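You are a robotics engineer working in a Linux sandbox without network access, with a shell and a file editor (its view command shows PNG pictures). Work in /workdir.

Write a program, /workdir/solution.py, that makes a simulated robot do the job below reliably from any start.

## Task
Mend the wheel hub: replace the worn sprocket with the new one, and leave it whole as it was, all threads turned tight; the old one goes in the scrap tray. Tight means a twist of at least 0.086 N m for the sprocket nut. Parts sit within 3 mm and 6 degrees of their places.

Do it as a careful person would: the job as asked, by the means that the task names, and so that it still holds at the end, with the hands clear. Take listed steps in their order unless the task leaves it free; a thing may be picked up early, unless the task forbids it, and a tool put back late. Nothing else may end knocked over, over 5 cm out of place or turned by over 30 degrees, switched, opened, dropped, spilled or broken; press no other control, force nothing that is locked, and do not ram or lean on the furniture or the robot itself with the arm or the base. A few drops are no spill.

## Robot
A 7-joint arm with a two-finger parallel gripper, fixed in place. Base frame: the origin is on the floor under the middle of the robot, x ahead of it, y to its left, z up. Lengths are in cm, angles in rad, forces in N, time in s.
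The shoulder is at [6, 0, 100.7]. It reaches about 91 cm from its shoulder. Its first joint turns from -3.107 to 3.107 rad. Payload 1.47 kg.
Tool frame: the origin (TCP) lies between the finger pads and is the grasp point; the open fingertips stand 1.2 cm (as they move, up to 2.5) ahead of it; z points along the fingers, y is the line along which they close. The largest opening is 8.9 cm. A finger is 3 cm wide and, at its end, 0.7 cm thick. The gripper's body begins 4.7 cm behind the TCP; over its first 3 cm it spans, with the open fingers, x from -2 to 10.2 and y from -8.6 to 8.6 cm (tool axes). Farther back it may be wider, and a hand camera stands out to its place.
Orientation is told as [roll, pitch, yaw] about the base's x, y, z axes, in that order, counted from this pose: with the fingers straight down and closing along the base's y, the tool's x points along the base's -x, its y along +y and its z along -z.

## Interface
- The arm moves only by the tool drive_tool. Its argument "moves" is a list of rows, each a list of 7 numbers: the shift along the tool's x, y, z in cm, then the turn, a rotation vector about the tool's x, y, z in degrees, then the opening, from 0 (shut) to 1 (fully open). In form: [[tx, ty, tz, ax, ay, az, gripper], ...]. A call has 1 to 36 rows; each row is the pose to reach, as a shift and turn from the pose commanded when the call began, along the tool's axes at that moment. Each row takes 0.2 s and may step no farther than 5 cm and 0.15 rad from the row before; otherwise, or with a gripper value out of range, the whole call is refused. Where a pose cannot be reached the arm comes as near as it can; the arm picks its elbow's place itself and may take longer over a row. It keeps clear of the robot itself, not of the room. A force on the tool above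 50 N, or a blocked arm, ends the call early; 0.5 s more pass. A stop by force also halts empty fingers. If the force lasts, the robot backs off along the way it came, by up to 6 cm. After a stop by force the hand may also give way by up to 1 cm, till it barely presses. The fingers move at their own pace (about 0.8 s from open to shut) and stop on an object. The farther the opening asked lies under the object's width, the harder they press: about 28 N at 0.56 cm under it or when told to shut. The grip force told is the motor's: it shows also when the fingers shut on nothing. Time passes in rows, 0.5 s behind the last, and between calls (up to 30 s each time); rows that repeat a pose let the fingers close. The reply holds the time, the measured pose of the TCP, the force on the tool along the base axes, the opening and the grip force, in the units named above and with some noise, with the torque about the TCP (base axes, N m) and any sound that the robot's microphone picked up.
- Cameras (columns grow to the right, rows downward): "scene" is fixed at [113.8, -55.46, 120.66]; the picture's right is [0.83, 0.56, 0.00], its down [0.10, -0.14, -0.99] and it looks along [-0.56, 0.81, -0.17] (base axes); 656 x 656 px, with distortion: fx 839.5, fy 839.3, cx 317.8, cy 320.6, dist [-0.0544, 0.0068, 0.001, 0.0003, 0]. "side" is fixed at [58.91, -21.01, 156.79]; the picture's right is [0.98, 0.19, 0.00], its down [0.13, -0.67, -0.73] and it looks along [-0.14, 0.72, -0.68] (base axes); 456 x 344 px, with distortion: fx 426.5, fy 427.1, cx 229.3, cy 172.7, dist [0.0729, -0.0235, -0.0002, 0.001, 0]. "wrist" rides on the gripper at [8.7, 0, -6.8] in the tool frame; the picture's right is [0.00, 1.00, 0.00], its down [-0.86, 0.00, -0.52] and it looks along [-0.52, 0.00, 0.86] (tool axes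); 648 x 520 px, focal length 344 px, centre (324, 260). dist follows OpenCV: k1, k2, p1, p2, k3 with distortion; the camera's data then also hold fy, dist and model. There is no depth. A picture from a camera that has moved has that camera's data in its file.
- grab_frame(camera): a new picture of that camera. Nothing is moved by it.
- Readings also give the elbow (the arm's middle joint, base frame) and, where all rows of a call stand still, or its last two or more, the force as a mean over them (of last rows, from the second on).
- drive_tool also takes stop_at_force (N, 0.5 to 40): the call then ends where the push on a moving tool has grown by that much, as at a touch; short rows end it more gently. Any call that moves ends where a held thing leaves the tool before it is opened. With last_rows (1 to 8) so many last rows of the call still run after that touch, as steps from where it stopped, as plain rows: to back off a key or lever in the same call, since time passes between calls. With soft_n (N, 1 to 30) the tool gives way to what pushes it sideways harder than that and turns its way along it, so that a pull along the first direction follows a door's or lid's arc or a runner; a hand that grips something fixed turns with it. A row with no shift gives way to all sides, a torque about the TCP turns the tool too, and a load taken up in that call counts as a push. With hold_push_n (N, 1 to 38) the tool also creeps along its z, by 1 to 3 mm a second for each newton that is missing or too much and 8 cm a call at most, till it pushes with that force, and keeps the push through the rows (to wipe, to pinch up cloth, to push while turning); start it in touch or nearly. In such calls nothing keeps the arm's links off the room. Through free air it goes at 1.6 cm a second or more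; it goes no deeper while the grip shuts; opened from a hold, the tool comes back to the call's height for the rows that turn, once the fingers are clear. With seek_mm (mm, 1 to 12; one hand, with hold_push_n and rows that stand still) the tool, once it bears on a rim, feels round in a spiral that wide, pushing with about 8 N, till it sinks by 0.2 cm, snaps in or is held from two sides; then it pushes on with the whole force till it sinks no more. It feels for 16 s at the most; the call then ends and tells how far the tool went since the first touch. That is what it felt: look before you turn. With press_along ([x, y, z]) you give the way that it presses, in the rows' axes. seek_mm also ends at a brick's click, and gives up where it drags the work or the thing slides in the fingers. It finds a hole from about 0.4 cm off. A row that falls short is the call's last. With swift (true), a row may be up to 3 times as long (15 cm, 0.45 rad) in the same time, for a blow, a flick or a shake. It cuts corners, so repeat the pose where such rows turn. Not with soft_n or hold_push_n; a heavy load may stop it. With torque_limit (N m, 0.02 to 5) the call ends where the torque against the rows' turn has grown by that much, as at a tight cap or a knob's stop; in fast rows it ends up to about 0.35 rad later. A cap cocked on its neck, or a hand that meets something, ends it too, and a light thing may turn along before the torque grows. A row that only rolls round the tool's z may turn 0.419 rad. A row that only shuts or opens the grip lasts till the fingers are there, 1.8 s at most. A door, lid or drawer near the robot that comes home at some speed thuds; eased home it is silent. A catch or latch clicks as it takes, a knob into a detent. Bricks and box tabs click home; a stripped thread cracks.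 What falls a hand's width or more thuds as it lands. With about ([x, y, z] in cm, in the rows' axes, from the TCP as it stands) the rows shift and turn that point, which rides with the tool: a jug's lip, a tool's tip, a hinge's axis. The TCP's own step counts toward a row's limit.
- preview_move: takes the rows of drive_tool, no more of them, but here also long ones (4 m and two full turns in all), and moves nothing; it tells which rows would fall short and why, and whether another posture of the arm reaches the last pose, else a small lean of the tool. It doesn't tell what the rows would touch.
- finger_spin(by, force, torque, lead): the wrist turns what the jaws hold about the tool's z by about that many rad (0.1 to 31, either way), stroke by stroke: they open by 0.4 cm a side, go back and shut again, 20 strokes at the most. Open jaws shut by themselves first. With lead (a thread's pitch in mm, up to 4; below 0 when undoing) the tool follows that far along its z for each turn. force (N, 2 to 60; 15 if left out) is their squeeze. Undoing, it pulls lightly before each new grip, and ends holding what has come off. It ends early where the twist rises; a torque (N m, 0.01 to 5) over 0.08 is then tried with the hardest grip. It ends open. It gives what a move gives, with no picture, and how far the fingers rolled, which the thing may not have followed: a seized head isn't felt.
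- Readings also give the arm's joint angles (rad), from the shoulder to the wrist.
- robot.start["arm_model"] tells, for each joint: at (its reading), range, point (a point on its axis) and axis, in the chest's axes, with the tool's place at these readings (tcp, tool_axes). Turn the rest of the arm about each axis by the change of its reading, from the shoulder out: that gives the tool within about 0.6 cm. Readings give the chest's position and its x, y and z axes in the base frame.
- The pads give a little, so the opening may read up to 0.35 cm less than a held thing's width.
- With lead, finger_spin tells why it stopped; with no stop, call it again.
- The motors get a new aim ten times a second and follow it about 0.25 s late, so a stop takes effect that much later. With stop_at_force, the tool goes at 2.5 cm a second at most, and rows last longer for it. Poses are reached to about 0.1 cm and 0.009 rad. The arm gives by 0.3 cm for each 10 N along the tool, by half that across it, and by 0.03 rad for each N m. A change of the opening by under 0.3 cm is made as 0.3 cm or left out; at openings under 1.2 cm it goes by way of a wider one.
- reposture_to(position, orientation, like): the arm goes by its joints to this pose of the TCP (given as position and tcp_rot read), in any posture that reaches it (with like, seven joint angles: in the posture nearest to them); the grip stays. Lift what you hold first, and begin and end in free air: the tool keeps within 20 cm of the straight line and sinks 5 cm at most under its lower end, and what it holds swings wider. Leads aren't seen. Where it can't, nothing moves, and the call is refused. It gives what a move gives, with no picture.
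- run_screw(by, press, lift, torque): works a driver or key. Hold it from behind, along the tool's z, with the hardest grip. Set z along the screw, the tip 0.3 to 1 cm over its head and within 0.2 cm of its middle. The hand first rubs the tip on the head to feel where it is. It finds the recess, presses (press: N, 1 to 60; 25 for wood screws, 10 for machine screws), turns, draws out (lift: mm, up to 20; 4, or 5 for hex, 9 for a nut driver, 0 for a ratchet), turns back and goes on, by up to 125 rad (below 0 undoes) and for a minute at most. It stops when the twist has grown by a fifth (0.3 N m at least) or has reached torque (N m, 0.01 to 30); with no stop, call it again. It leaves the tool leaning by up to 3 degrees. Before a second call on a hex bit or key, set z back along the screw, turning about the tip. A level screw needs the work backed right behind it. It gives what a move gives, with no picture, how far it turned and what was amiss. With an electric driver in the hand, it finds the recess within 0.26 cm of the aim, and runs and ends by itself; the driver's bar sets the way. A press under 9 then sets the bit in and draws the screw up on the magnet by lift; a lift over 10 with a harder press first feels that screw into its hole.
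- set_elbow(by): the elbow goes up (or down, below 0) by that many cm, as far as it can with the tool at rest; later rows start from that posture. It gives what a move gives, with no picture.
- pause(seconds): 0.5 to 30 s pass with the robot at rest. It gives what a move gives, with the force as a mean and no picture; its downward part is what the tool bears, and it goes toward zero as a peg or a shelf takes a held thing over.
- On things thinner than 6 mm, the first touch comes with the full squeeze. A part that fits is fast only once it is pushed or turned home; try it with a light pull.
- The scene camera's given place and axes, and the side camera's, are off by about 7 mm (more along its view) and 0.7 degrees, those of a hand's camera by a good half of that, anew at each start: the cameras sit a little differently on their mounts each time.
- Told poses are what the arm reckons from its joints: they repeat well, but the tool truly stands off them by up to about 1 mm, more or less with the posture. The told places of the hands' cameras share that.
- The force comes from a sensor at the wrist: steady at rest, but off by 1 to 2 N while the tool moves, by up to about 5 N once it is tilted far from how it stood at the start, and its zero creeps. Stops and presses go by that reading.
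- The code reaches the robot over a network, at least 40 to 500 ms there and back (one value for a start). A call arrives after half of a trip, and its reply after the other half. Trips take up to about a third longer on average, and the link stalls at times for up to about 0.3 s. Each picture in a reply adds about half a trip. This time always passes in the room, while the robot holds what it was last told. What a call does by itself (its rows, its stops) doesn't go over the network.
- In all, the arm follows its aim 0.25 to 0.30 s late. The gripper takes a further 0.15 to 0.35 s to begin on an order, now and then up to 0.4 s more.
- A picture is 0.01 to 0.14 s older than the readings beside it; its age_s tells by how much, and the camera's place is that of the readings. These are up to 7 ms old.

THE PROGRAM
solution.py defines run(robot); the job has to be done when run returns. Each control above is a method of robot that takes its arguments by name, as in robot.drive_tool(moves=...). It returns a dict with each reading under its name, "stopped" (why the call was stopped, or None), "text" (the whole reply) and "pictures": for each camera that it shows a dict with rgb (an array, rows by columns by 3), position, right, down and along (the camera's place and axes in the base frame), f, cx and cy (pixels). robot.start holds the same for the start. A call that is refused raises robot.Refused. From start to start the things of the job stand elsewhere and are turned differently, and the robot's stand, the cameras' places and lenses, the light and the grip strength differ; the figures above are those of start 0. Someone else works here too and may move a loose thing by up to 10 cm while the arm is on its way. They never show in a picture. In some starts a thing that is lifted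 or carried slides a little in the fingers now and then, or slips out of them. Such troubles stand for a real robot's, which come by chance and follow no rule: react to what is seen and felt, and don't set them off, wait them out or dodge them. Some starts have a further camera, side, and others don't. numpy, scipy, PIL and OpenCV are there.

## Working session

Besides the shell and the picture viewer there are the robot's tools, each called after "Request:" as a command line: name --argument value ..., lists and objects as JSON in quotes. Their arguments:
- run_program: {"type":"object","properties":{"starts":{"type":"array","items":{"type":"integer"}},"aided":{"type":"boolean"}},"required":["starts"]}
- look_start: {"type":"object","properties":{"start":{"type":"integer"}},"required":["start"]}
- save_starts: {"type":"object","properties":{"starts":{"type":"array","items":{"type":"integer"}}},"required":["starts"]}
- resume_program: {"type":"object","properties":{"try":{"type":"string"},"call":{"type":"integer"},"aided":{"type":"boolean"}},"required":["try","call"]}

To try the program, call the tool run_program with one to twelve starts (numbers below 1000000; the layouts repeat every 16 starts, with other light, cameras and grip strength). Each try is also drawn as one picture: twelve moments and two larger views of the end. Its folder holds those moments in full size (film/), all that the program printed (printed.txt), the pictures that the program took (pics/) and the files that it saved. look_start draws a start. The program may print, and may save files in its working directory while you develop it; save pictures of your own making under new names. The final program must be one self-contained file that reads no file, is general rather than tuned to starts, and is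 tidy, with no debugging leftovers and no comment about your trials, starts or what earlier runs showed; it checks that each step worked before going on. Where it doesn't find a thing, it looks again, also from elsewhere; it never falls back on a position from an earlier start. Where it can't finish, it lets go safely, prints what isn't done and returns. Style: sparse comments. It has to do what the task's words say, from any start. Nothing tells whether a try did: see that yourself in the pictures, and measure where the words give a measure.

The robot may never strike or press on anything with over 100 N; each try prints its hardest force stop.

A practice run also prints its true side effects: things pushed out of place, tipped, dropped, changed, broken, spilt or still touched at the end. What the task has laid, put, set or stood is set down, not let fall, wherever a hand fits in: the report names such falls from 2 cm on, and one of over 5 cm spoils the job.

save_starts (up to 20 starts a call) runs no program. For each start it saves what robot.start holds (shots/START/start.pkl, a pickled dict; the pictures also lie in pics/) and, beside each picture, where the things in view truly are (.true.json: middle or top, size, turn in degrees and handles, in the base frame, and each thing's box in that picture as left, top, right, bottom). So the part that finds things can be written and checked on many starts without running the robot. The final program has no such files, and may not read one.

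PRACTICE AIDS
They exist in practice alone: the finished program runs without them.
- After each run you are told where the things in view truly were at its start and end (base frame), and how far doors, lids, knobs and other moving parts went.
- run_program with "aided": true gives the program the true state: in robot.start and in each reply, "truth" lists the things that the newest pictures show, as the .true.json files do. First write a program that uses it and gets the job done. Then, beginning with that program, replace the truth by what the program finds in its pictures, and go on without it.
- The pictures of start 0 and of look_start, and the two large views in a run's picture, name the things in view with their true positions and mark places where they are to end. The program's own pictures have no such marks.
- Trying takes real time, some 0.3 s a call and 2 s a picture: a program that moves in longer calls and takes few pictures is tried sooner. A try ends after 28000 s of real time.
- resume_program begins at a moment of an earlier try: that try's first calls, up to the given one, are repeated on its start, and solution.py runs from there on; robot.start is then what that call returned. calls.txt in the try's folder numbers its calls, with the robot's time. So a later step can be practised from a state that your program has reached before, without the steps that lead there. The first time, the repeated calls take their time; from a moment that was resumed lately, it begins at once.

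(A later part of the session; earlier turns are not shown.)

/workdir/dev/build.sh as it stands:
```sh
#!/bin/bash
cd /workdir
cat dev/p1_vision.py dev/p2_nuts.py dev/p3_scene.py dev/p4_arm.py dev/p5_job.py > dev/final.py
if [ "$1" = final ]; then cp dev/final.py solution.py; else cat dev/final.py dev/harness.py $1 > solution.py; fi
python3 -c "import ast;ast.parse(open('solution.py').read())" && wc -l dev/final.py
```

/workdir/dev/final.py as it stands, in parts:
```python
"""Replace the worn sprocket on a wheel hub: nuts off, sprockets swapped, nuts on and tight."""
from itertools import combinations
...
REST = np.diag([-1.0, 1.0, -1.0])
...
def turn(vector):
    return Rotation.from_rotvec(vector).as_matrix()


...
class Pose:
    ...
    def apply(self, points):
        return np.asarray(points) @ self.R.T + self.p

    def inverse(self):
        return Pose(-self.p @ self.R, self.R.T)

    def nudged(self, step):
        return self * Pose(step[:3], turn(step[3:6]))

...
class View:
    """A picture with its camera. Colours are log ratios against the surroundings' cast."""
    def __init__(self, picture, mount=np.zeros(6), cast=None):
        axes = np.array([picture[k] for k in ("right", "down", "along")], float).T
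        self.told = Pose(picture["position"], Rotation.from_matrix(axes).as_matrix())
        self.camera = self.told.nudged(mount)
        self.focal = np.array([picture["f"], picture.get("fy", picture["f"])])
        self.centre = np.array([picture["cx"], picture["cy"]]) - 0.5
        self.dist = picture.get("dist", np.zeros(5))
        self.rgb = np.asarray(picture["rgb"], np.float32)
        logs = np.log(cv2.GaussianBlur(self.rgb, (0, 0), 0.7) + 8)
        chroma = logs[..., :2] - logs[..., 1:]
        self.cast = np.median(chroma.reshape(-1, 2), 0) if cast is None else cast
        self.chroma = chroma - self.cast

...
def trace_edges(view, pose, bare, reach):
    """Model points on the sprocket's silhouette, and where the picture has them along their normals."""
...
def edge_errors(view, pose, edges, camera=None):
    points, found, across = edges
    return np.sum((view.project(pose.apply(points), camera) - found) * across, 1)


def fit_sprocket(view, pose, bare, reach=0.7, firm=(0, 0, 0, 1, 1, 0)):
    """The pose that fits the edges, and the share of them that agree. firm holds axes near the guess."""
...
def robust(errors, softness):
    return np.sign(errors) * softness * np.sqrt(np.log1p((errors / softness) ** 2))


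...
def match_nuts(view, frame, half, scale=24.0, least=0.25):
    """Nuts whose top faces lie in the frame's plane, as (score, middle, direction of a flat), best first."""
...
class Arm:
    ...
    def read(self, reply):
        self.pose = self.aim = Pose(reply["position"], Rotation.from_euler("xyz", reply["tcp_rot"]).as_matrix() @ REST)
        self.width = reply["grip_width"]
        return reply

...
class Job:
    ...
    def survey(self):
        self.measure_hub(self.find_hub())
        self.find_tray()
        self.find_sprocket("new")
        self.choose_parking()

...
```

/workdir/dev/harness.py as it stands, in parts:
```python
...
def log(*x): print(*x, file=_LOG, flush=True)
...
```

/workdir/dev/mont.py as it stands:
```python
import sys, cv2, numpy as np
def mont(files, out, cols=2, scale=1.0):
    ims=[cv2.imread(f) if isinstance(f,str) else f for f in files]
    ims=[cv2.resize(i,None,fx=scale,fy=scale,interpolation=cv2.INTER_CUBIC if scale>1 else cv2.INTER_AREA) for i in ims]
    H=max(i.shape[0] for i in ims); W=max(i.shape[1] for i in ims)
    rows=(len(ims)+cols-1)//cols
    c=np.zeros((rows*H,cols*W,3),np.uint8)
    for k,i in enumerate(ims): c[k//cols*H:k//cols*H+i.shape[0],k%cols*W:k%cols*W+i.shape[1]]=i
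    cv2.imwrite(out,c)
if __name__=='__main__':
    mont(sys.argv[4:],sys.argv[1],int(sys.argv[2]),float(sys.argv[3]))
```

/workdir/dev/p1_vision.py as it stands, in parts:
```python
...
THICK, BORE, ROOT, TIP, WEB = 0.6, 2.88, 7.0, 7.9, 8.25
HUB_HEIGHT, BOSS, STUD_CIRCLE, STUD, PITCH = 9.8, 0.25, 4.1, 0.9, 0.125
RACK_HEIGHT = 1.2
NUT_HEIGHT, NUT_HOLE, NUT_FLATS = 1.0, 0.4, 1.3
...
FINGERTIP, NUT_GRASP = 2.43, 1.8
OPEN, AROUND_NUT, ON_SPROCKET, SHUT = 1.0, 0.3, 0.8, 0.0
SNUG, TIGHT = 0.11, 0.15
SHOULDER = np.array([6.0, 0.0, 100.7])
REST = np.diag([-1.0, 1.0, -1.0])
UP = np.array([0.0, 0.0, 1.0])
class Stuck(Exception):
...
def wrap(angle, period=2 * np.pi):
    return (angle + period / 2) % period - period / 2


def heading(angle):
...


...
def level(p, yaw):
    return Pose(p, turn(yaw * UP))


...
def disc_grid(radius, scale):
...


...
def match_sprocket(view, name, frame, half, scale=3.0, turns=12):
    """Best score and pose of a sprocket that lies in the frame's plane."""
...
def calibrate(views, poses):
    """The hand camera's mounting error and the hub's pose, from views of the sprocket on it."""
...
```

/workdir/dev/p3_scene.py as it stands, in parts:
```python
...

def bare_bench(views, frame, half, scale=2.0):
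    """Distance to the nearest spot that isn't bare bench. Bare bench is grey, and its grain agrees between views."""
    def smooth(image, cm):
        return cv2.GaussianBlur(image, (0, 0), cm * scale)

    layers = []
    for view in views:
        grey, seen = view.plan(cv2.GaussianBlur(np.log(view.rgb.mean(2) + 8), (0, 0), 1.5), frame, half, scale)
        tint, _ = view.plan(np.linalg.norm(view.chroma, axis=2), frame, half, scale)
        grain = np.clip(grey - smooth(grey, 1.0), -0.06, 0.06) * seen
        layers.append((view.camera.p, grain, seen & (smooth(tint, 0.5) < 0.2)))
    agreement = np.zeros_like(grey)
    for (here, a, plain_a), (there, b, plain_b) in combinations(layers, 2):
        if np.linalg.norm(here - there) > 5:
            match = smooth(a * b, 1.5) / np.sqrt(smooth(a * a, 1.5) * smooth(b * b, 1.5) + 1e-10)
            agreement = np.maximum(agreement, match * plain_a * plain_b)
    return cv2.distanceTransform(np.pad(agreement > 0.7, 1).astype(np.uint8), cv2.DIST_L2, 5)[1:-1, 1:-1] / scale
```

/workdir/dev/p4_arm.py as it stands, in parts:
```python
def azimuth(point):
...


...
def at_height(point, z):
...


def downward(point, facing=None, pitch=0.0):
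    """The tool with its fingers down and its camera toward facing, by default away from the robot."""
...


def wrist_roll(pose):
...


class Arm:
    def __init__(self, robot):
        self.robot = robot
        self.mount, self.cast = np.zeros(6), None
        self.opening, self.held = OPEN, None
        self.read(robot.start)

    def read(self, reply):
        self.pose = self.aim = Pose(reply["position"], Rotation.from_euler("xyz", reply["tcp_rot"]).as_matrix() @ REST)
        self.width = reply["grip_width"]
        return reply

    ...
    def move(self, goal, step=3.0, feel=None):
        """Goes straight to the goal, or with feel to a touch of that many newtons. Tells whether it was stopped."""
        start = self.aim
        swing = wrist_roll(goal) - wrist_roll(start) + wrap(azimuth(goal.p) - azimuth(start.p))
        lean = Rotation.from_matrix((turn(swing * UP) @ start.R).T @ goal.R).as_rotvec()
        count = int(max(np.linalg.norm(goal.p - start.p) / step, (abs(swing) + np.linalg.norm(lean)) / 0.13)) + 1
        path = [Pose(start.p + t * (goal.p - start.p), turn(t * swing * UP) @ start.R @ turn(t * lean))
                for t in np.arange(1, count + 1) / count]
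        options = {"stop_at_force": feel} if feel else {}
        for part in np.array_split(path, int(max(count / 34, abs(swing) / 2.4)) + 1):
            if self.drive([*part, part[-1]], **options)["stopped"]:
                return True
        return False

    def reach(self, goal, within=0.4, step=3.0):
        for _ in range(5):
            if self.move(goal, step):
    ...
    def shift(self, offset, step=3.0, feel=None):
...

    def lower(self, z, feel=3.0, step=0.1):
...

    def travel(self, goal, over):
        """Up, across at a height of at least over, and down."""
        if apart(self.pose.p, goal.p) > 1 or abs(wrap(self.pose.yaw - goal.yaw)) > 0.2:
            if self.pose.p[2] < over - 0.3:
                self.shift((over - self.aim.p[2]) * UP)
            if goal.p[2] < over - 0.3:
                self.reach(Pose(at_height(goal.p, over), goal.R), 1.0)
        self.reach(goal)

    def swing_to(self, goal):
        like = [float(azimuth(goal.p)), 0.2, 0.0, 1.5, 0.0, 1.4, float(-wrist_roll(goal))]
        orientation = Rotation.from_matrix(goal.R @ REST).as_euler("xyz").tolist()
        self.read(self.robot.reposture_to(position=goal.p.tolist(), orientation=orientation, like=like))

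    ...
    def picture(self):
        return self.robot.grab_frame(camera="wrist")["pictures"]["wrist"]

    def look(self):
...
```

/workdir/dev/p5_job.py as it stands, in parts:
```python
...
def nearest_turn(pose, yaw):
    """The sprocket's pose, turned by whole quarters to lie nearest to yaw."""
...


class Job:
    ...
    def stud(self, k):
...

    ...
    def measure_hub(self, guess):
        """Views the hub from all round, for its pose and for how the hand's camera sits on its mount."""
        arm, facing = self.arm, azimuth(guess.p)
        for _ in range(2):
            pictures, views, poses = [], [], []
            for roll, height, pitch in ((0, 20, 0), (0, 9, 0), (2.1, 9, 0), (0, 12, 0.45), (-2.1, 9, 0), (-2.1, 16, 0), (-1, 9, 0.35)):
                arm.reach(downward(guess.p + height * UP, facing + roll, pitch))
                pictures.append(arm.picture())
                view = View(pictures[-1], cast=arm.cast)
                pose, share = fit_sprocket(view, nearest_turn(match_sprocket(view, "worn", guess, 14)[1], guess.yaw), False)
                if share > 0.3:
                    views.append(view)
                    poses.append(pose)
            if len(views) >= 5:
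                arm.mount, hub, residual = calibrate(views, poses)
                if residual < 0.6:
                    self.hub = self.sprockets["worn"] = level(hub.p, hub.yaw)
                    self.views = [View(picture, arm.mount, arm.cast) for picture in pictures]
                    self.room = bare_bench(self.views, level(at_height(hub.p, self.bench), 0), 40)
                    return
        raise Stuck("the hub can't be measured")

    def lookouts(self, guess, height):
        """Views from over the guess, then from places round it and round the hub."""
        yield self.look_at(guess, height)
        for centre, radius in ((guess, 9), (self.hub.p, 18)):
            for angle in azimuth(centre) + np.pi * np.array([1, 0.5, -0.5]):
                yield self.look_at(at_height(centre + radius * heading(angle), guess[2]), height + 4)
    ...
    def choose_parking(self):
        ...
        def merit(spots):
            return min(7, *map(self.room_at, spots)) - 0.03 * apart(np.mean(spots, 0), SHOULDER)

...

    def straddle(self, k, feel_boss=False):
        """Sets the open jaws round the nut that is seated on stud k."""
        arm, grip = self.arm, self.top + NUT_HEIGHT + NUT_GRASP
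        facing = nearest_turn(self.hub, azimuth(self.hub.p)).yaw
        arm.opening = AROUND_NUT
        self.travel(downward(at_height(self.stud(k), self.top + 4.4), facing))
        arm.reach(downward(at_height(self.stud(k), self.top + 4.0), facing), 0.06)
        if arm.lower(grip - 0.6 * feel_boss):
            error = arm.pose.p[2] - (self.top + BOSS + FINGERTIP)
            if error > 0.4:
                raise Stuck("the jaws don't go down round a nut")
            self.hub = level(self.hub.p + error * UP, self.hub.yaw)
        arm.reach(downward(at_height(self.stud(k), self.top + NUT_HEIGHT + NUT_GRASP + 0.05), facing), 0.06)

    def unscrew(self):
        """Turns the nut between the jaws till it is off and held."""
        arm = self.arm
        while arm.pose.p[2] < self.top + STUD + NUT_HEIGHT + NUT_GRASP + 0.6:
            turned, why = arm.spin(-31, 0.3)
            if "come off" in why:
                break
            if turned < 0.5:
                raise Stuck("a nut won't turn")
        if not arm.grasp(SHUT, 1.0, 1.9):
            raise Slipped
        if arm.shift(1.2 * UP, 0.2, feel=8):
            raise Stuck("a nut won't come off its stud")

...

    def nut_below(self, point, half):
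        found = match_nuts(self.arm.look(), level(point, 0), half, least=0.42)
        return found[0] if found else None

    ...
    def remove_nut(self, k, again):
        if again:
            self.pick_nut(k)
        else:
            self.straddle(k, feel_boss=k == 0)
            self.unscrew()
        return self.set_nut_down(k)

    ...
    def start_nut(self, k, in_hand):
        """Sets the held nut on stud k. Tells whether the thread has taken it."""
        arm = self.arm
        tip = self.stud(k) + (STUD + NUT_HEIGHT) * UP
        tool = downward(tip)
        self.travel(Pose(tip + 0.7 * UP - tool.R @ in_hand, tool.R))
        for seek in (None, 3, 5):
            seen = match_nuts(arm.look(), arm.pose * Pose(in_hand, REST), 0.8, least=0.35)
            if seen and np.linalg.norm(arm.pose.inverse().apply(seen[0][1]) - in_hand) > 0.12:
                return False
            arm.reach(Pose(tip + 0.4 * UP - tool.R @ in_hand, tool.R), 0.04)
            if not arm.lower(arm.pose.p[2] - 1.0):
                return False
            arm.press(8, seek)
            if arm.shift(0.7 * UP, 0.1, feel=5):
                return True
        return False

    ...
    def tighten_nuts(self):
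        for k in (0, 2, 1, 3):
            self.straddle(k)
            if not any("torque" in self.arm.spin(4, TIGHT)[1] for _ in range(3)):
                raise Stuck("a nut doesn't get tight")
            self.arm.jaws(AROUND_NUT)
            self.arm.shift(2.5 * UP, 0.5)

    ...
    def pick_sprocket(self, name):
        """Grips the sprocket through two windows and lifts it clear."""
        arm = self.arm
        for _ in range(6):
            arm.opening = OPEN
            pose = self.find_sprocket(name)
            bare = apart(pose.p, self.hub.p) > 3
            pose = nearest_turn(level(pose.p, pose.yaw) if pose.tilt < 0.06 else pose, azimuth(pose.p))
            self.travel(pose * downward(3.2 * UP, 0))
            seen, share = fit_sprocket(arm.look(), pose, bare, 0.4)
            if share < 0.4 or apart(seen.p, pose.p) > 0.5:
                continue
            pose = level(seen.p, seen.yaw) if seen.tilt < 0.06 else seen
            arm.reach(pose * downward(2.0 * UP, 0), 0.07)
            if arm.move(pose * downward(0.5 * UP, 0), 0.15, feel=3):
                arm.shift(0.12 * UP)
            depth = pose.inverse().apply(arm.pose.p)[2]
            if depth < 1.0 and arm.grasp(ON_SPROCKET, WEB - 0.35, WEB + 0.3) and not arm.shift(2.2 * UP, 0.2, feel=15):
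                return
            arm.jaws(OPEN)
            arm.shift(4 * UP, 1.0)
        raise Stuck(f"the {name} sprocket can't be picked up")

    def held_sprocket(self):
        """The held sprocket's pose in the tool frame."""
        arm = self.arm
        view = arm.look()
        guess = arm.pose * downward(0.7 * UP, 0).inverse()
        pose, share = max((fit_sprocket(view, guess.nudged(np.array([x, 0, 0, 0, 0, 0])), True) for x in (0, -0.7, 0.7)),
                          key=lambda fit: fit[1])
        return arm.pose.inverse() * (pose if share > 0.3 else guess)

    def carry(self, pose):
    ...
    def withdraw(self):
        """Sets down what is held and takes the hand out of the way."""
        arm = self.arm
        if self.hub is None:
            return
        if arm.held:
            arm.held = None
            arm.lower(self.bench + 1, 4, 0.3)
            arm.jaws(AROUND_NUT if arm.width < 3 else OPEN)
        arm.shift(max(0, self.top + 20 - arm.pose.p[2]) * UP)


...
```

```bash
cd /workdir; cat > dev/lib.py <<'E'
import sys,pickle,glob; sys.path.insert(0,'dev')
exec(open('dev/final.py').read())
from mont import mont
np.set_printoptions(precision=3,suppress=True,linewidth=200)
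def load(d):
    L=pickle.load(open(d+'/log.pkl','rb'))
    for p in L['pics']: p['pic']['rgb']=cv2.imdecode(p['pic']['rgb'],1)
    return L
def tool_of(p): return Pose(p['last']['position'],Rotation.from_euler('xyz',p['last']['tcp_rot']).as_matrix()@REST)
E
cat > dev/t_cal2.py <<'E'
exec(open('dev/lib.py').read())
for d in sorted(glob.glob('runs/012_*')):
    L=load(d); P=[p for p in L['pics'] if 'measure_hub' in p['where']]
    T=np.array([t for t in P[0]['truth'] if t['name']=='worn sprocket'][0]['centre'])+[0,0,.3]
    hub=Pose(*L['hub']); views=[View(p['pic'],L['mount'],L['cast']) for p in P]
    print(d,'truth',T,'hub',hub.p, {k:v for k,v in P[0]['pic'].items() if k not in('rgb','position','right','down','along')})
    poses=[]
    for v,p in zip(views,P):
        q,sh=fit_sprocket(v,hub,False); poses.append(q)
        c=tool_of(p).inverse()*v.told
        print('  ',q.p-T,np.degrees(q.R[:2,2]),round(sh,2),'cam in tool',c.p,np.degrees(Rotation.from_matrix(c.R).as_euler('xyz')))
    edges=[trace_edges(v,q,False,0.12) for v,q in zip(views,poses)]
    tools=[tool_of(p) for p in P]
    for use_tilt,use_f,fixz in ((0,0,0),(1,0,0),(0,1,0),(1,1,0),(1,1,1),(0,0,1)):
        def err(x):
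            h=hub.nudged(x[6:12]); out=[]
            for v,e,t in zip(views,edges,tools):
                cam=v.told.nudged(x[:6]); W=turn([x[12],x[13],0]); cam=Pose(t.p+W@(cam.p-t.p),W@cam.R)
                f0=v.focal; v.focal=f0*(1+x[14]); out.append(edge_errors(v,h,e,cam)); v.focal=f0
            return np.r_[robust(np.concatenate(out),0.7),x[:3]*3,x[3:6]*150,h.R[:2,2]*1000,x[12:14]*(30 if use_tilt else 1e6),x[14]*(30 if use_f else 1e6),(h.p[2]-89.79)*(1000 if fixz else 0)]
        x0=np.zeros(15); x0[:6]=L['mount']
        r=least_squares(err,x0,x_scale=[1,1,1,.05,.05,.05]*2+[.05]*3)
        print('  ',use_tilt,use_f,fixz,'cost %.0f'%r.cost,'hub',hub.nudged(r.x[6:12]).p-T,'mount',r.x[:3],np.degrees(r.x[3:6]),'tilt',np.degrees(r.x[12:14]),'f',round(r.x[14],4))
E
python3 dev/t_cal2.py
```

```text
runs/012_start200 truth [61.9 25.8 89.8] hub [61.833 25.754 89.779] {'f': 343.8, 'cx': 324.0, 'cy': 260.0, 'age_s': 0.116}
   [-0.062 -0.039 -0.024] [ 0.018 -0.193] 0.78 cam in tool [ 8.584  0.095 -6.823] [-30.997  -0.011  90.143]
   [-0.064 -0.057 -0.034] [-0.043  0.132] 0.8 cam in tool [ 8.615  0.082 -6.766] [-31.102  -0.01   90.154]
   [-0.085 -0.051 -0.017] [-0.015 -0.161] 0.76 cam in tool [ 8.64  -0.087 -6.795] [-31.036   0.033  90.19 ]
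   [-0.067 -0.031 -0.016] [0.051 0.26 ] 0.84 cam in tool [ 8.632  0.053 -6.792] [-31.169   0.053  90.112]
   [-0.057 -0.042 -0.019] [-0.131 -0.245] 0.81 cam in tool [ 8.753 -0.01  -6.794] [-31.174   0.045  90.027]
   [-0.078 -0.038 -0.043] [-0.386 -0.269] 0.9 cam in tool [ 8.744  0.018 -6.764] [-31.169   0.046  90.123]
   [-0.072 -0.051 -0.012] [-0.226  0.197] 0.89 cam in tool [ 8.676  0.101 -6.748] [-31.147  -0.016  90.203]
   0 0 0 cost 94 hub [-0.067 -0.045 -0.019] mount [-0.094  0.036 -0.315] [-0.239 -0.007 -0.115] tilt [-0.  0.] f -0.0
   1 0 0 cost 93 hub [-0.07  -0.058 -0.022] mount [-0.086  0.036 -0.312] [-0.236 -0.031 -0.137] tilt [-0.068  0.013] f -0.0
   0 1 0 cost 93 hub [-0.067 -0.045 -0.019] mount [-0.094  0.035 -0.305] [-0.243 -0.007 -0.115] tilt [-0.  0.] f -0.0005
   1 1 0 cost 93 hub [-0.07  -0.058 -0.022] mount [-0.086  0.035 -0.304] [-0.239 -0.031 -0.137] tilt [-0.067  0.014] f -0.0004
   1 1 1 cost 93 hub [-0.072 -0.057 -0.01 ] mount [-0.086  0.041 -0.315] [-0.237 -0.03  -0.136] tilt [-0.062  0.017] f -0.0004
   0 0 1 cost 94 hub [-0.068 -0.045 -0.01 ] mount [-0.094  0.04  -0.322] [-0.239 -0.008 -0.115] tilt [-0.  0.] f -0.0
runs/012_start201 truth [ 47.  -10.5  89.8] hub [ 46.866 -10.412  89.77 ] {'f': 343.8, 'cx': 324.0, 'cy': 260.0, 'age_s': 0.04}
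   [-0.105  0.092  0.112] [ 0.086 -0.12 ] 0.77 cam in tool [ 8.534 -0.045 -6.78 ] [-31.191  -0.087  89.962]
   [-0.137  0.1    0.108] [ 0.001 -0.246] 0.84 cam in tool [ 8.499 -0.071 -6.787] [-31.066  -0.01   89.974]
   [-0.109  0.085  0.107] [-0.106  0.102] 0.62 cam in tool [ 8.737 -0.105 -6.787] [-31.049   0.087  89.966]
   [-0.142  0.112  0.069] [0.263 0.31 ] 0.81 cam in tool [ 8.555 -0.055 -6.84 ] [-31.131  -0.075  90.023]
   [-0.129  0.072  0.089] [-0.253  0.18 ] 0.85 cam in tool [ 8.702  0.116 -6.777] [-31.17    0.039  89.999]
   [-0.147  0.104  0.105] [-0.427  0.098] 0.91 cam in tool [ 8.676  0.123 -6.766] [-31.191   0.101  89.972]
   [-0.148  0.076  0.108] [0.046 0.088] 0.88 cam in tool [ 8.577  0.108 -6.816] [-31.146  -0.064  90.095]
   0 0 0 cost 108 hub [-0.134  0.087  0.112] mount [ 0.56   0.115 -0.225] [-0.081 -0.105  0.525] tilt [-0.  0.] f 0.0
   1 0 0 cost 105 hub [-0.15   0.058  0.103] mount [ 0.58   0.1   -0.215] [-0.11  -0.159  0.484] tilt [-0.141  0.079] f 0.0
   0 1 0 cost 108 hub [-0.134  0.087  0.113] mount [ 0.56   0.125 -0.287] [-0.06  -0.106  0.526] tilt [-0.  0.] f 0.0031
   1 1 0 cost 105 hub [-0.15   0.055  0.103] mount [ 0.583  0.113 -0.3  ] [-0.08  -0.167  0.486] tilt [-0.152  0.078] f 0.0044
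   1 1 1 cost 113 hub [-0.142  0.04  -0.01 ] mount [ 0.572  0.056 -0.207] [-0.099 -0.137  0.444] tilt [-0.197  0.074] f 0.0037
   0 0 1 cost 117 hub [-0.126  0.081 -0.01 ] mount [ 0.548  0.058 -0.138] [-0.093 -0.071  0.488] tilt [-0.  0.] f 0.0
runs/012_start202 truth [51.3 29.4 89.8] hub [51.234 29.479 89.79 ] {'f': 343.8, 'cx': 324.0, 'cy': 260.0, 'age_s': 0.035}
   [-0.065  0.069  0.012] [ 0.336 -0.068] 0.84 cam in tool [ 8.663 -0.111 -6.633] [-31.245  -0.111  90.033]
   [-0.078  0.075  0.022] [ 0.127 -0.007] 0.84 cam in tool [ 8.635 -0.111 -6.679] [-31.223  -0.098  90.011]
   [-0.06   0.104  0.027] [-0.035 -0.05 ] 0.73 cam in tool [ 8.658  0.14  -6.68 ] [-31.123   0.038  90.022]
   [-0.072  0.085  0.04 ] [-0.193  0.223] 0.88 cam in tool [ 8.632 -0.135 -6.619] [-31.167  -0.052  90.035]
   [-0.062  0.077  0.03 ] [-0.018  0.079] 0.83 cam in tool [ 8.426  0.034 -6.667] [-31.122   0.05   89.949]
   [-0.057  0.075  0.019] [-0.205  0.068] 0.89 cam in tool [ 8.418 -0.003 -6.627] [-31.123   0.137  90.021]
   [-0.059  0.08   0.045] [-0.222  0.246] 0.89 cam in tool [ 8.503 -0.121 -6.675] [-31.274  -0.024  90.045]
   0 0 0 cost 93 hub [-0.066  0.079  0.029] mount [-0.022 -0.091 -1.091] [ 0.513  0.23  -0.105] tilt [0. 0.] f -0.0
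   1 0 0 cost 92 hub [-0.066  0.094  0.034] mount [-0.033 -0.089 -1.094] [ 0.514  0.26  -0.081] tilt [0.081 0.002] f -0.0
   0 1 0 cost 93 hub [-0.066  0.079  0.029] mount [-0.022 -0.1   -1.028] [ 0.491  0.231 -0.103] tilt [0. 0.] f -0.0031
   1 1 0 cost 92 hub [-0.068  0.093  0.033] mount [-0.032 -0.096 -1.034] [ 0.496  0.259 -0.08 ] tilt [0.078 0.01 ] f -0.003
   1 1 1 cost 93 hub [-0.062  0.092 -0.01 ] mount [-0.033 -0.118 -0.998] [ 0.488  0.258 -0.084] tilt [ 0.063 -0.001] f -0.0032
   0 0 1 cost 94 hub [-0.063  0.08  -0.01 ] mount [-0.025 -0.109 -1.062] [ 0.511  0.237 -0.106] tilt [ 0. -0.] f -0.0
runs/012_start203 truth [47.7 25.8 89.8] hub [47.717 26.01  89.78 ] {'f': 343.8, 'cx': 324.0, 'cy': 260.0, 'age_s': 0.117}
   [0.021 0.217 0.056] [-0.087 -0.004] 0.77 cam in tool [ 8.755 -0.087 -6.793] [-31.119  -0.086  90.016]
   [0.022 0.204 0.031] [ 0.01  -0.122] 0.84 cam in tool [ 8.715 -0.115 -6.766] [-31.083  -0.09   89.98 ]
   [0.023 0.19  0.02 ] [-0.155 -0.183] 0.85 cam in tool [ 8.716  0.118 -6.757] [-31.113   0.029  89.991]
   [0.027 0.214 0.083] [-0.427  0.079] 0.83 cam in tool [ 8.729 -0.104 -6.739] [-31.072  -0.034  89.971]
   [0.008 0.204 0.055] [-0.045 -0.088] 0.92 cam in tool [ 8.548 -0.013 -6.787] [-31.212  -0.061  89.946]
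   [0.01  0.205 0.065] [-0.155 -0.032] 0.88 cam in tool [ 8.566 -0.001 -6.784] [-31.241   0.019  90.015]
   [0.018 0.217 0.07 ] [-0.136 -0.089] 0.84 cam in tool [ 8.607 -0.113 -6.788] [-31.148  -0.087  90.091]
   0 0 0 cost 87 hub [0.017 0.21  0.046] mount [0.047 0.126 0.21 ] [-0.01  -0.335  0.036] tilt [-0.  0.] f 0.0
   1 0 0 cost 86 hub [0.017 0.196 0.041] mount [0.056 0.126 0.213] [-0.006 -0.36   0.02 ] tilt [-0.069  0.003] f 0.0
   0 1 0 cost 87 hub [0.017 0.21  0.047] mount [0.048 0.132 0.171] [ 0.003 -0.337  0.037] tilt [-0.  0.] f 0.002
   1 1 0 cost 86 hub [0.016 0.196 0.042] mount [0.056 0.131 0.178] [ 0.006 -0.361  0.021] tilt [-0.067  0.003] f 0.0018
   1 1 1 cost 88 hub [ 0.023  0.192 -0.01 ] mount [0.056 0.103 0.232] [-0.008 -0.363  0.017] tilt [-0.09  -0.015] f 0.001
   0 0 1 cost 89 hub [ 0.02  0.21 -0.01] mount [0.043 0.101 0.252] [-0.013 -0.326  0.034] tilt [-0. -0.] f 0.0
```

```bash
cd /workdir; cat > dev/t_cal3.py <<'E'
exec(open('dev/lib.py').read())
for d in sorted(glob.glob('runs/012_*')):
    L=load(d); P=[p for p in L['pics'] if 'measure_hub' in p['where']]
    T=np.array([t for t in P[0]['truth'] if t['name']=='worn sprocket'][0]['centre'])+[0,0,.3]
    hub=Pose(*L['hub']); views=[View(p['pic'],L['mount'],L['cast']) for p in P]
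    # world offset model: cam = tool*c + w
    A=[];b=[]
    for p in P:
        t=tool_of(p); A.append(np.c_[t.R,np.eye(3)]); b.append(p['pic']['position']-t.p)
    x=np.linalg.lstsq(np.vstack(A),np.concatenate(b),rcond=None)[0]
    print(d,'c',x[:3],'w',x[3:])
    for p in L['pics']:
        t=tool_of(p); print('     ',p['where'][-30:].ljust(30),t.p,p['pic']['position']-t.apply(x[:3]))
    poses=[fit_sprocket(v,hub,False)[0] for v in views]
    edges=[trace_edges(v,q,False,0.12) for v,q in zip(views,poses)]
    tools=[tool_of(p) for p in P]; c0=tools[1].inverse()*views[1].told
    for mode in ('pic','tool','mix'):
        def err(x):
            h=hub.nudged(x[6:12]); out=[]
            for v,e,t in zip(views,edges,tools):
                told={'pic':v.told,'tool':t*c0,'mix':Pose(t.p+v.told.R@c0.R.T@c0.p,v.told.R)}[mode]
                out.append(edge_errors(v,h,e,told.nudged(x[:6])))
            return np.r_[robust(np.concatenate(out),0.7),x[:3]*3,x[3:6]*150,h.R[:2,2]*1000]
        x0=np.zeros(12); x0[:6]=L['mount']
        r=least_squares(err,x0,x_scale=[1,1,1,.05,.05,.05]*2)
        print('  ',mode,'cost %.0f'%r.cost,'hub',hub.nudged(r.x[6:12]).p-T,'mount',r.x[:3],np.degrees(r.x[3:6]))
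E
python3 dev/t_cal3.py
```

```text
runs/012_start200 c [ 8.658  0.001 -6.75 ] w [-0.021 -0.09   0.032]
      survey/find_hub/look           [ 62.    26.04 111.75] [ 0.002 -0.106  0.025]
      survey/measure_hub             [ 61.79  25.62 109.39] [-0.028 -0.117  0.073]
      survey/measure_hub             [61.85 25.6  98.49] [-0.006 -0.091  0.016]
      survey/measure_hub             [61.86 25.66 98.51] [-0.036 -0.083  0.044]
      survey/measure_hub             [ 61.87  25.66 101.46] [-0.016 -0.064  0.026]
      survey/measure_hub             [61.91 25.64 98.55] [ 0.002 -0.095  0.044]
      survey/measure_hub             [ 61.79  25.65 105.5 ] [-0.025 -0.084  0.014]
      survey/measure_hub             [61.84 25.71 98.46] [-0.038 -0.094  0.004]
      ind_tray/lookouts/look_at/look [ 42.63  36.23 107.05] [-0.013 -0.113  0.015]
   pic cost 94 hub [-0.067 -0.045 -0.019] mount [-0.094  0.036 -0.315] [-0.239 -0.007 -0.115]
   tool cost 93 hub [-0.046  0.026  0.007] mount [-0.223  0.006 -0.372] [-0.263  0.171 -0.145]
   mix cost 93 hub [-0.044  0.037 -0.028] mount [-0.191 -0.027 -0.337] [-0.305  0.052 -0.051]
runs/012_start201 c [ 8.65  -0.013 -6.717] w [-0.124  0.066  0.065]
      survey/find_hub/look           [ 46.68 -10.71 111.7 ] [-0.1    0.069  0.069]
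      survey/measure_hub             [ 47.06  -9.79 109.61] [-0.104  0.058  0.064]
      survey/measure_hub             [47.   -9.8  98.65] [-0.133  0.091  0.071]
      survey/measure_hub             [47.01 -9.85 98.65] [-0.114  0.057  0.071]
      survey/measure_hub             [ 47.05  -9.85 101.67] [-0.125  0.074  0.07 ]
      survey/measure_hub             [47.05 -9.85 98.62] [-0.129  0.051  0.06 ]
      survey/measure_hub             [ 47.04  -9.86 105.68] [-0.117  0.075  0.049]
      survey/measure_hub             [47.03 -9.78 98.69] [-0.148  0.057  0.069]
      ind_tray/lookouts/look_at/look [ 40.62  10.61 107.15] [-0.115  0.064  0.055]
      sprocket/lookouts/look_at/look [ 60.23  10.94 101.87] [-0.103  0.062  0.091]
      f/find_sprocket/look_at/look   [60.51 11.22 91.9 ] [-0.143  0.062  0.081]
      f/set_nut_down/nut_below/look  [ 42.61 -27.43  85.72] [-0.149  0.081  0.053]
      f/set_nut_down/nut_below/look  [ 50.97 -27.41  85.87] [-0.11   0.047  0.033]
   pic cost 108 hub [-0.134  0.087  0.112] mount [ 0.56   0.115 -0.225] [-0.081 -0.105  0.525]
   tool cost 101 hub [-0.018 -0.003  0.04 ] mount [ 0.631 -0.099 -0.234] [-0.261 -0.138  0.686]
   mix cost 98 hub [-0.012  0.012  0.044] mount [ 0.602 -0.048 -0.246] [-0.103 -0.067  0.572]
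runs/012_start202 c [ 8.575  0.012 -6.672] w [-0.011  0.151 -0.017]
      survey/find_hub/look           [ 50.67  28.65 114.75] [-0.023  0.161 -0.019]
      survey/measure_hub             [ 50.31  29.07 108.99] [ 0.007  0.151 -0.039]
      survey/measure_hub             [50.35 29.11 98.02] [-0.018  0.136  0.007]
      survey/measure_hub             [50.33 29.13 97.99] [-0.017  0.151  0.008]
      survey/measure_hub             [ 50.4   29.05 101.12] [-0.019  0.163 -0.023]
      survey/measure_hub             [50.44 29.02 98.04] [-0.029  0.148 -0.005]
      survey/measure_hub             [ 50.35  29.09 105.1 ] [ 0.008  0.158 -0.045]
      survey/measure_hub             [50.37 29.   98.04] [-0.008  0.15  -0.022]
      ind_tray/lookouts/look_at/look [ 31.74  40.03 107.01] [ 0.003  0.17  -0.019]
      sprocket/lookouts/look_at/look [ 45.64  53.83 101.72] [-0.041  0.161 -0.028]
      f/find_sprocket/look_at/look   [45.55 54.13 91.75] [-0.035  0.166  0.041]
      f/set_nut_down/nut_below/look  [58.9  13.74 85.71] [-0.016  0.142 -0.009]
      f/set_nut_down/nut_below/look  [65.37 19.09 85.85] [-0.026  0.185 -0.066]
      f/set_nut_down/nut_below/look  [62.43 15.98 85.81] [-0.016  0.149 -0.019]
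   pic cost 93 hub [-0.066  0.079  0.029] mount [-0.022 -0.091 -1.091] [ 0.513  0.23  -0.105]
   tool cost 101 hub [-0.018 -0.075  0.001] mount [ 0.165 -0.02  -1.033] [0.688 0.119 0.139]
   mix cost 96 hub [-0.038 -0.071  0.017] mount [ 0.177 -0.014 -1.039] [0.647 0.045 0.088]
runs/012_start203 c [ 8.67   0.001 -6.795] w [ 0.005  0.121 -0.02 ]
      survey/find_hub/look           [ 46.68  24.69 114.71] [ 0.016  0.116 -0.033]
      survey/measure_hub             [ 47.91  25.99 109.94] [ 0.026  0.12  -0.003]
      survey/measure_hub             [47.9  25.98 98.87] [-0.023  0.122 -0.029]
      survey/measure_hub             [47.93 26.01 98.95] [ 0.014  0.125 -0.038]
      survey/measure_hub             [ 47.97  25.97 102.02] [ 0.011  0.13  -0.025]
      survey/measure_hub             [47.92 26.04 98.97] [ 0.011  0.122 -0.009]
      survey/measure_hub             [ 47.98  26.01 105.92] [-0.001  0.104 -0.011]
      survey/measure_hub             [47.94 26.03 98.95] [-0.003  0.127 -0.029]
      ind_tray/lookouts/look_at/look [ 28.26  36.48 107.07] [ 0.003  0.12  -0.013]
      sprocket/lookouts/look_at/look [ 42.12  50.3  101.9 ] [ 0.     0.099 -0.033]
      f/find_sprocket/look_at/look   [42.04 50.64 91.81] [ 0.018  0.079 -0.015]
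      f/set_nut_down/nut_below/look  [56.48 10.89 85.84] [-0.017  0.115  0.005]
      f/set_nut_down/nut_below/look  [62.52 16.59 85.85] [-0.036  0.108 -0.025]
      f/set_nut_down/nut_below/look  [59.73 13.35 85.84] [0.02  0.101 0.007]
   pic cost 87 hub [0.017 0.21  0.046] mount [0.047 0.126 0.21 ] [-0.01  -0.335  0.036]
   tool cost 89 hub [0.014 0.056 0.022] mount [0.1   0.183 0.25 ] [-0.006 -0.107  0.004]
   mix cost 89 hub [0.015 0.073 0.042] mount [0.131 0.213 0.226] [ 0.082 -0.232  0.033]
```

```bash
cd /workdir; python3 - <<'E'
s=open('dev/p1_vision.py').read()
s=s.replace('''SHOULDER = np.array([6.0, 0.0, 100.7])
''','''SHOULDER, ARM_LENGTH, WRIST_BACK, WRIST_ASIDE = np.array([6.0, 0.0, 100.7]), 63.9, 24.7, 7.6
''').replace("HUB_HEIGHT, BOSS, STUD_CIRCLE, STUD, PITCH = 9.8, 0.25, 4.1, 0.9, 0.125","HUB_HEIGHT, STUD_CIRCLE, STUD, PITCH = 9.8, 4.1, 0.9, 0.125")
open('dev/p1_vision.py','w').write(s)

s=open('dev/p3_scene.py').read()
s=s.replace('''    agreement = np.zeros_like(grey)
''','''    agreement = 1.0 * (np.hypot(*disc_grid(half, scale)) < hidden)
''').replace("def bare_bench(views, frame, half, scale=2.0):","def bare_bench(views, frame, half, hidden, scale=2.0):")
open('dev/p3_scene.py','w').write(s)

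s=open('dev/p4_arm.py').read()
s=s.replace('''class Arm:
''','''def eased(pose, pitch_only=False):
    """The pose, leaned outward as far as the arm's length asks for."""
    outward = heading(azimuth(pose.p))
    axis = np.cross(outward, UP)
    if pitch_only:
        axis = pose.R[:, 1] * np.sign(pose.R[:, 1] @ axis)
    for lean in np.arange(0, 0.8, 0.01):
        R = turn(lean * axis) @ pose.R
        aside = outward - (outward @ R[:, 2]) * R[:, 2]
        if np.linalg.norm(pose.p - WRIST_BACK * R[:, 2] - WRIST_ASIDE * aside / np.linalg.norm(aside) - SHOULDER) < ARM_LENGTH:
            break
    return Pose(pose.p, R)


class Arm:
''')
s=s.replace("        self.mount, self.cast = np.zeros(6), None\n","        self.mount, self.camera_offset, self.cast = np.zeros(6), np.zeros(3), None\n")
s=s.replace('''        self.width = reply["grip_width"]
''','''        self.width, self.last_joint = reply["grip_width"], reply["joint angles"][6]
''')
s=s.replace('''        swing = wrist_roll(goal) - wrist_roll(start) + wrap(azimuth(goal.p) - azimuth(start.p))
''','''        roll = wrap(wrist_roll(start) + self.last_joint) - self.last_joint
        swing = wrist_roll(goal) - roll + wrap(azimuth(goal.p) - azimuth(start.p))
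''')
s=s.replace('''                return True
        return False
''','''                return True
            if np.linalg.norm(self.pose.p - part[-1].p) > 0.3:
                break
        return False
''')
s=s.replace('''                self.shift((over - self.aim.p[2]) * UP)
            if goal.p[2] < over - 0.3:
                self.reach(Pose(at_height(goal.p, over), goal.R), 1.0)
        self.reach(goal)
''','''                self.rise(over)
            if goal.p[2] < over - 0.3:
                self.reach(eased(Pose(at_height(goal.p, over), goal.R)), 1.0)
        self.reach(eased(goal))
''')
s=s.replace('''    def travel(self''','''    def rise(self, z):
        self.move(eased(Pose(at_height(self.aim.p, max(z, self.aim.p[2])), self.aim.R)))

    def travel(self''')
s=s.replace('''        return self.robot.grab_frame(camera="wrist")["pictures"]["wrist"]
''','''        picture = self.robot.grab_frame(camera="wrist")["pictures"]["wrist"]
        return {**picture, "position": picture["position"] - self.camera_offset}
''')
s=s.replace('''    def swing_to(self, goal):
''','''    def swing_to(self, goal):
        goal = eased(goal)
''')
open('dev/p4_arm.py','w').write(s)

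s=open('dev/p5_job.py').read()
a=s.index("        for _ in range(2):\n            pictures, views"); b=s.index("        raise Stuck(\"the hub can't be measured\")")
s=s[:a]+'''        for _ in range(2):
            pictures, tools = [], []
            for roll, height, pitch in ((0, 20, 0), (0, 9, 0), (2.1, 9, 0), (0, 12, 0.45), (-2.1, 9, 0), (-2.1, 16, 0), (-1, 9, 0.35)):
                arm.reach(eased(downward(guess.p + height * UP, facing + roll, pitch)))
                pictures.append(arm.picture())
                tools.append(arm.pose)
            offset = camera_offset(pictures, tools)
            arm.camera_offset = arm.camera_offset + offset
            pictures = [{**picture, "position": picture["position"] - offset} for picture in pictures]
            views, poses = [], []
            for picture in pictures:
                view = View(picture, cast=arm.cast)
                pose, share = fit_sprocket(view, nearest_turn(match_sprocket(view, "worn", guess, 14)[1], guess.yaw), False)
                if share > 0.3:
                    views.append(view)
                    poses.append(pose)
            if len(views) >= 5:
                arm.mount, hub, residual = calibrate(views, poses)
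                if residual < 0.6:
                    self.hub = self.sprockets["worn"] = level(hub.p, hub.yaw)
                    self.views = [View(picture, arm.mount, arm.cast) for picture in pictures]
                    self.room = bare_bench(self.views, level(at_height(hub.p, self.bench), 0), 40, 15)
                    return
'''+s[b:]
s=s.replace("return min(7, *map(self.room_at, spots))","return min(10, *map(self.room_at, spots))")
a=s.index("    def straddle("); b=s.index("    def unscrew(")
s=s[:a]+'''    def straddle(self, k, roll):
        """Sets the open jaws round the nut that is seated on stud k, with the wrist near that roll."""
        arm, point = self.arm, self.stud(k) + NUT_HEIGHT * UP
        facing = azimuth(point) + roll
        arm.opening = AROUND_NUT
        self.travel(downward(point + 5 * UP, facing))
        seen = self.nut_below(point, 0.5, 0.3)
        if seen:
            facing += wrap(seen[2] - facing, np.pi / 3)
        arm.reach(downward(point + 3.0 * UP, facing), 0.06)
        if arm.lower(point[2] + NUT_GRASP + 0.05, step=0.2):
            raise Stuck("the jaws don't go down round a nut")

'''+s[b:]
s=s.replace("self.straddle(k, feel_boss=k == 0)","self.straddle(k, -1.2)").replace("            self.straddle(k)\n","            self.straddle(k, 1.0)\n")
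s=s.replace('''    def nut_below(self, point, half):
        found = match_nuts(self.arm.look(), level(point, 0), half, least=0.42)''','''    def nut_below(self, point, half, least=0.42):
        found = match_nuts(self.arm.look(), level(point, 0), half, least=least)''')
s=s.replace("        tool = downward(tip)\n","        tool = downward(tip, azimuth(tip) + 1.2)\n")
s=s.replace('''            self.travel(pose * downward(3.2 * UP, 0))
''','''            hover = pose.inverse() * eased(pose * downward(3.2 * UP, 0), pitch_only=True)
            self.travel(pose * hover)
''')
s=s.replace('''            arm.reach(pose * downward(2.0 * UP, 0), 0.07)
            if arm.move(pose * downward(0.5 * UP, 0), 0.15, feel=3):''','''            arm.reach(pose * Pose(2.0 * UP, hover.R), 0.07)
            if arm.move(pose * Pose(0.5 * UP, hover.R), 0.15, feel=3):''')
s=s.replace('''            depth = pose.inverse().apply(arm.pose.p)[2]
            if depth < 1.0 and''','''            self.in_hand = arm.pose.inverse() * pose
            if self.in_hand.p[2] < 1.0 and''')
s=s.replace("        guess = arm.pose * downward(0.7 * UP, 0).inverse()\n","        guess = arm.pose * self.in_hand\n")
s=s.replace('''        return arm.pose.inverse() * (pose if share > 0.3 else guess)
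''','''        if share > 0.3:
            self.in_hand = arm.pose.inverse() * pose
        return self.in_hand
''')
s=s.replace("        arm.shift(max(0, self.top + 20 - arm.pose.p[2]) * UP)\n","        arm.rise(self.top + 15)\n")
open('dev/p5_job.py','w').write(s)
s=open('dev/p1_vision.py').read()
s+='''

def camera_offset(pictures, tools):
    """By how much the hand camera's told places stand off the tool's readings, along the base axes."""
    axes = np.vstack([np.c_[tool.R, np.eye(3)] for tool in tools])
    spans = np.concatenate([picture["position"] - tool.p for picture, tool in zip(pictures, tools)])
    return np.linalg.lstsq(axes, spans, rcond=None)[0][3:]
'''
open('dev/p1_vision.py','w').write(s)
E
dev/build.sh; cat > dev/t_x.py <<'E'
exec(open('dev/lib.py').read())
for z in (82.5,85,94,102,110):
    p=np.array([6+71.9,0,z]); print(z, eased(downward(p)).R[:,2], eased(downward(p,0.78),True).R[:,2])
E
python3 dev/t_x.py
```

```text
945 dev/final.py
82.5 [ 0.03  0.   -1.  ] [ 0.036  0.035 -0.999]
85 [ 0.05   0.    -0.999] [ 0.043  0.042 -0.998]
94 [ 0.12   0.    -0.993] [ 0.113  0.112 -0.987]
102 [ 0.218  0.    -0.976] [ 0.21   0.208 -0.955]
110 [ 0.343  0.    -0.939] [ 0.335  0.331 -0.882]
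```

Request:
run_program --starts '[204,205,206,207]' --aided true

```text
start 204: the program ran to its end; ended at 1241 s after 262 calls; force stops 0; side effects: none; picture: runs/013_start204/film.png
truly, at the start (base frame, cm): new sprocket middle [52.7, 54.1, 81.5], turned 0.0 degrees; sprocket nut middle [62.4, 29.4, 90.3], turned -45.0 degrees; sprocket nut middle [58.3, 33.5, 90.3], turned -45.0 degrees; sprocket nut middle [54.2, 29.4, 90.3], turned -45.0 degrees; sprocket nut middle [58.3, 25.3, 90.3], turned -45.0 degrees; worn sprocket middle [58.3, 29.4, 89.5], turned -45.0 degrees; scrap tray top [38.5, 40.0, 80.4], turned -45.0 degrees; scrap tray middle [38.5, 40.0, 81.5], turned -45.0 degrees; sprocket rest middle [52.7, 54.1, 80.6], turned -45.0 degrees
truly, at the end (base frame, cm): new sprocket middle [58.4, 29.4, 89.5], turned -45.0 degrees; sprocket nut middle [72.8, 19.4, 80.5], turned -149.0 degrees; sprocket nut middle [58.3, 33.5, 90.3], turned -121.0 degrees; sprocket nut middle [66.2, 13.8, 80.5], turned 163.0 degrees; sprocket nut middle [81.9, 17.5, 80.8], turned 112.0 degrees; worn sprocket middle [38.7, 39.9, 80.7], turned -45.0 degrees; scrap tray top [38.5, 40.0, 80.4], turned -45.0 degrees
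Stopped: the arm can't get to where it has to. Not done: run the nuts on; tighten the nuts; check the finished work.

start 205: the program ran to its end; ended at 1874 s after 337 calls; force stops 0; side effects: none; picture: runs/013_start205/film.png
truly, at the start (base frame, cm): new sprocket middle [56.2, 50.6, 81.5], turned 0.0 degrees; sprocket nut middle [66.0, 25.8, 90.3], turned -45.0 degrees; sprocket nut middle [61.9, 29.9, 90.3], turned -45.0 degrees; sprocket nut middle [57.8, 25.8, 90.3], turned -45.0 degrees; sprocket nut middle [61.9, 21.7, 90.3], turned -45.0 degrees; worn sprocket middle [61.9, 25.8, 89.5], turned -45.0 degrees; scrap tray top [42.1, 36.4, 80.4], turned -45.0 degrees
truly, at the end (base frame, cm): new sprocket middle [61.9, 25.8, 89.5], turned -45.0 degrees; sprocket nut middle [66.0, 25.8, 90.3], turned -77.0 degrees; sprocket nut middle [61.9, 29.9, 90.3], turned -132.0 degrees; sprocket nut middle [57.8, 25.8, 90.3], turned -147.0 degrees; sprocket nut middle [61.9, 21.7, 90.3], turned -97.0 degrees; worn sprocket middle [42.2, 36.6, 80.7], turned -45.0 degrees; scrap tray top [42.1, 36.4, 80.4], turned -45.0 degrees; scrap tray middle [42.1, 36.4, 81.5], turned -45.0 degrees; sprocket rest middle [56.2, 50.5, 80.6], turned -45.0 degrees; wheel hub leaflet middle [79.8, 59.9, 93.3], turned -49.0 degrees
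The new sprocket is on, its nuts are tight, and the worn one lies in the scrap tray.

start 206: the program ran to its end; ended at 1771 s after 316 calls; force stops 0; side effects: none; picture: runs/013_start206/film.png
truly, at the start (base frame, cm): new sprocket middle [60.5, 6.0, 81.5], turned -45.0 degrees; sprocket nut middle [49.9, -18.4, 90.3], turned -90.0 degrees; sprocket nut middle [49.9, -12.6, 90.3], turned -90.0 degrees; sprocket nut middle [44.1, -12.6, 90.3], turned -90.0 degrees; sprocket nut middle [44.1, -18.4, 90.3], turned -90.0 degrees; worn sprocket middle [47.0, -15.5, 89.5], turned -90.0 degrees; scrap tray top [40.5, 6.0, 80.4], turned -90.0 degrees
truly, at the end (base frame, cm): new sprocket middle [47.0, -15.5, 89.5], turned -90.0 degrees; sprocket nut middle [49.9, -18.4, 90.3], turned -122.0 degrees; sprocket nut middle [49.9, -12.6, 90.3], turned -176.0 degrees; sprocket nut middle [44.1, -12.6, 90.3], turned -178.0 degrees; sprocket nut middle [44.1, -18.4, 90.3], turned -127.0 degrees; worn sprocket middle [40.5, 6.0, 80.7], turned -90.0 degrees; scrap tray top [40.5, 6.0, 80.4], turned -90.0 degrees; scrap tray middle [40.5, 6.0, 81.5], turned -90.0 degrees; sprocket rest middle [60.5, 6.0, 80.6], turned -90.0 degrees; wheel hub leaflet middle [83.3, -8.7, 93.3], turned -95.0 degrees
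The new sprocket is on, its nuts are tight, and the worn one lies in the scrap tray.

start 207: the program ran to its end; ended at 1775 s after 298 calls; force stops 0; side effects: none; picture: runs/013_start207/film.png
truly, at the start (base frame, cm): new sprocket middle [4.0, 60.5, 81.5], turned 45.0 degrees; sprocket nut middle [28.4, 49.9, 90.3], turned 0.0 degrees; sprocket nut middle [22.6, 49.9, 90.3], turned 0.0 degrees; sprocket nut middle [22.6, 44.1, 90.3], turned 0.0 degrees; sprocket nut middle [28.4, 44.1, 90.3], turned 0.0 degrees; worn sprocket middle [25.5, 47.0, 89.5], turned 0.0 degrees; scrap tray top [4.0, 40.5, 80.4], turned 0.0 degrees
truly, at the end (base frame, cm): new sprocket middle [25.5, 47.0, 89.5], turned 0.0 degrees; sprocket nut middle [28.4, 49.9, 90.3], turned -34.0 degrees; sprocket nut middle [22.6, 49.9, 90.3], turned -88.0 degrees; sprocket nut middle [22.6, 44.1, 90.3], turned -30.0 degrees; sprocket nut middle [28.4, 44.1, 90.3], turned -37.0 degrees; worn sprocket middle [4.1, 40.5, 80.7], turned 2.0 degrees; scrap tray top [4.0, 40.5, 80.4], turned 0.0 degrees; scrap tray middle [4.0, 40.5, 81.5], turned 0.0 degrees; sprocket rest middle [4.0, 60.4, 80.6], turned 0.0 degrees; wheel hub leaflet middle [28.4, 82.5, 93.3], turned -4.0 degrees
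The new sprocket is on, its nuts are tight, and the worn one lies in the scrap tray.
```

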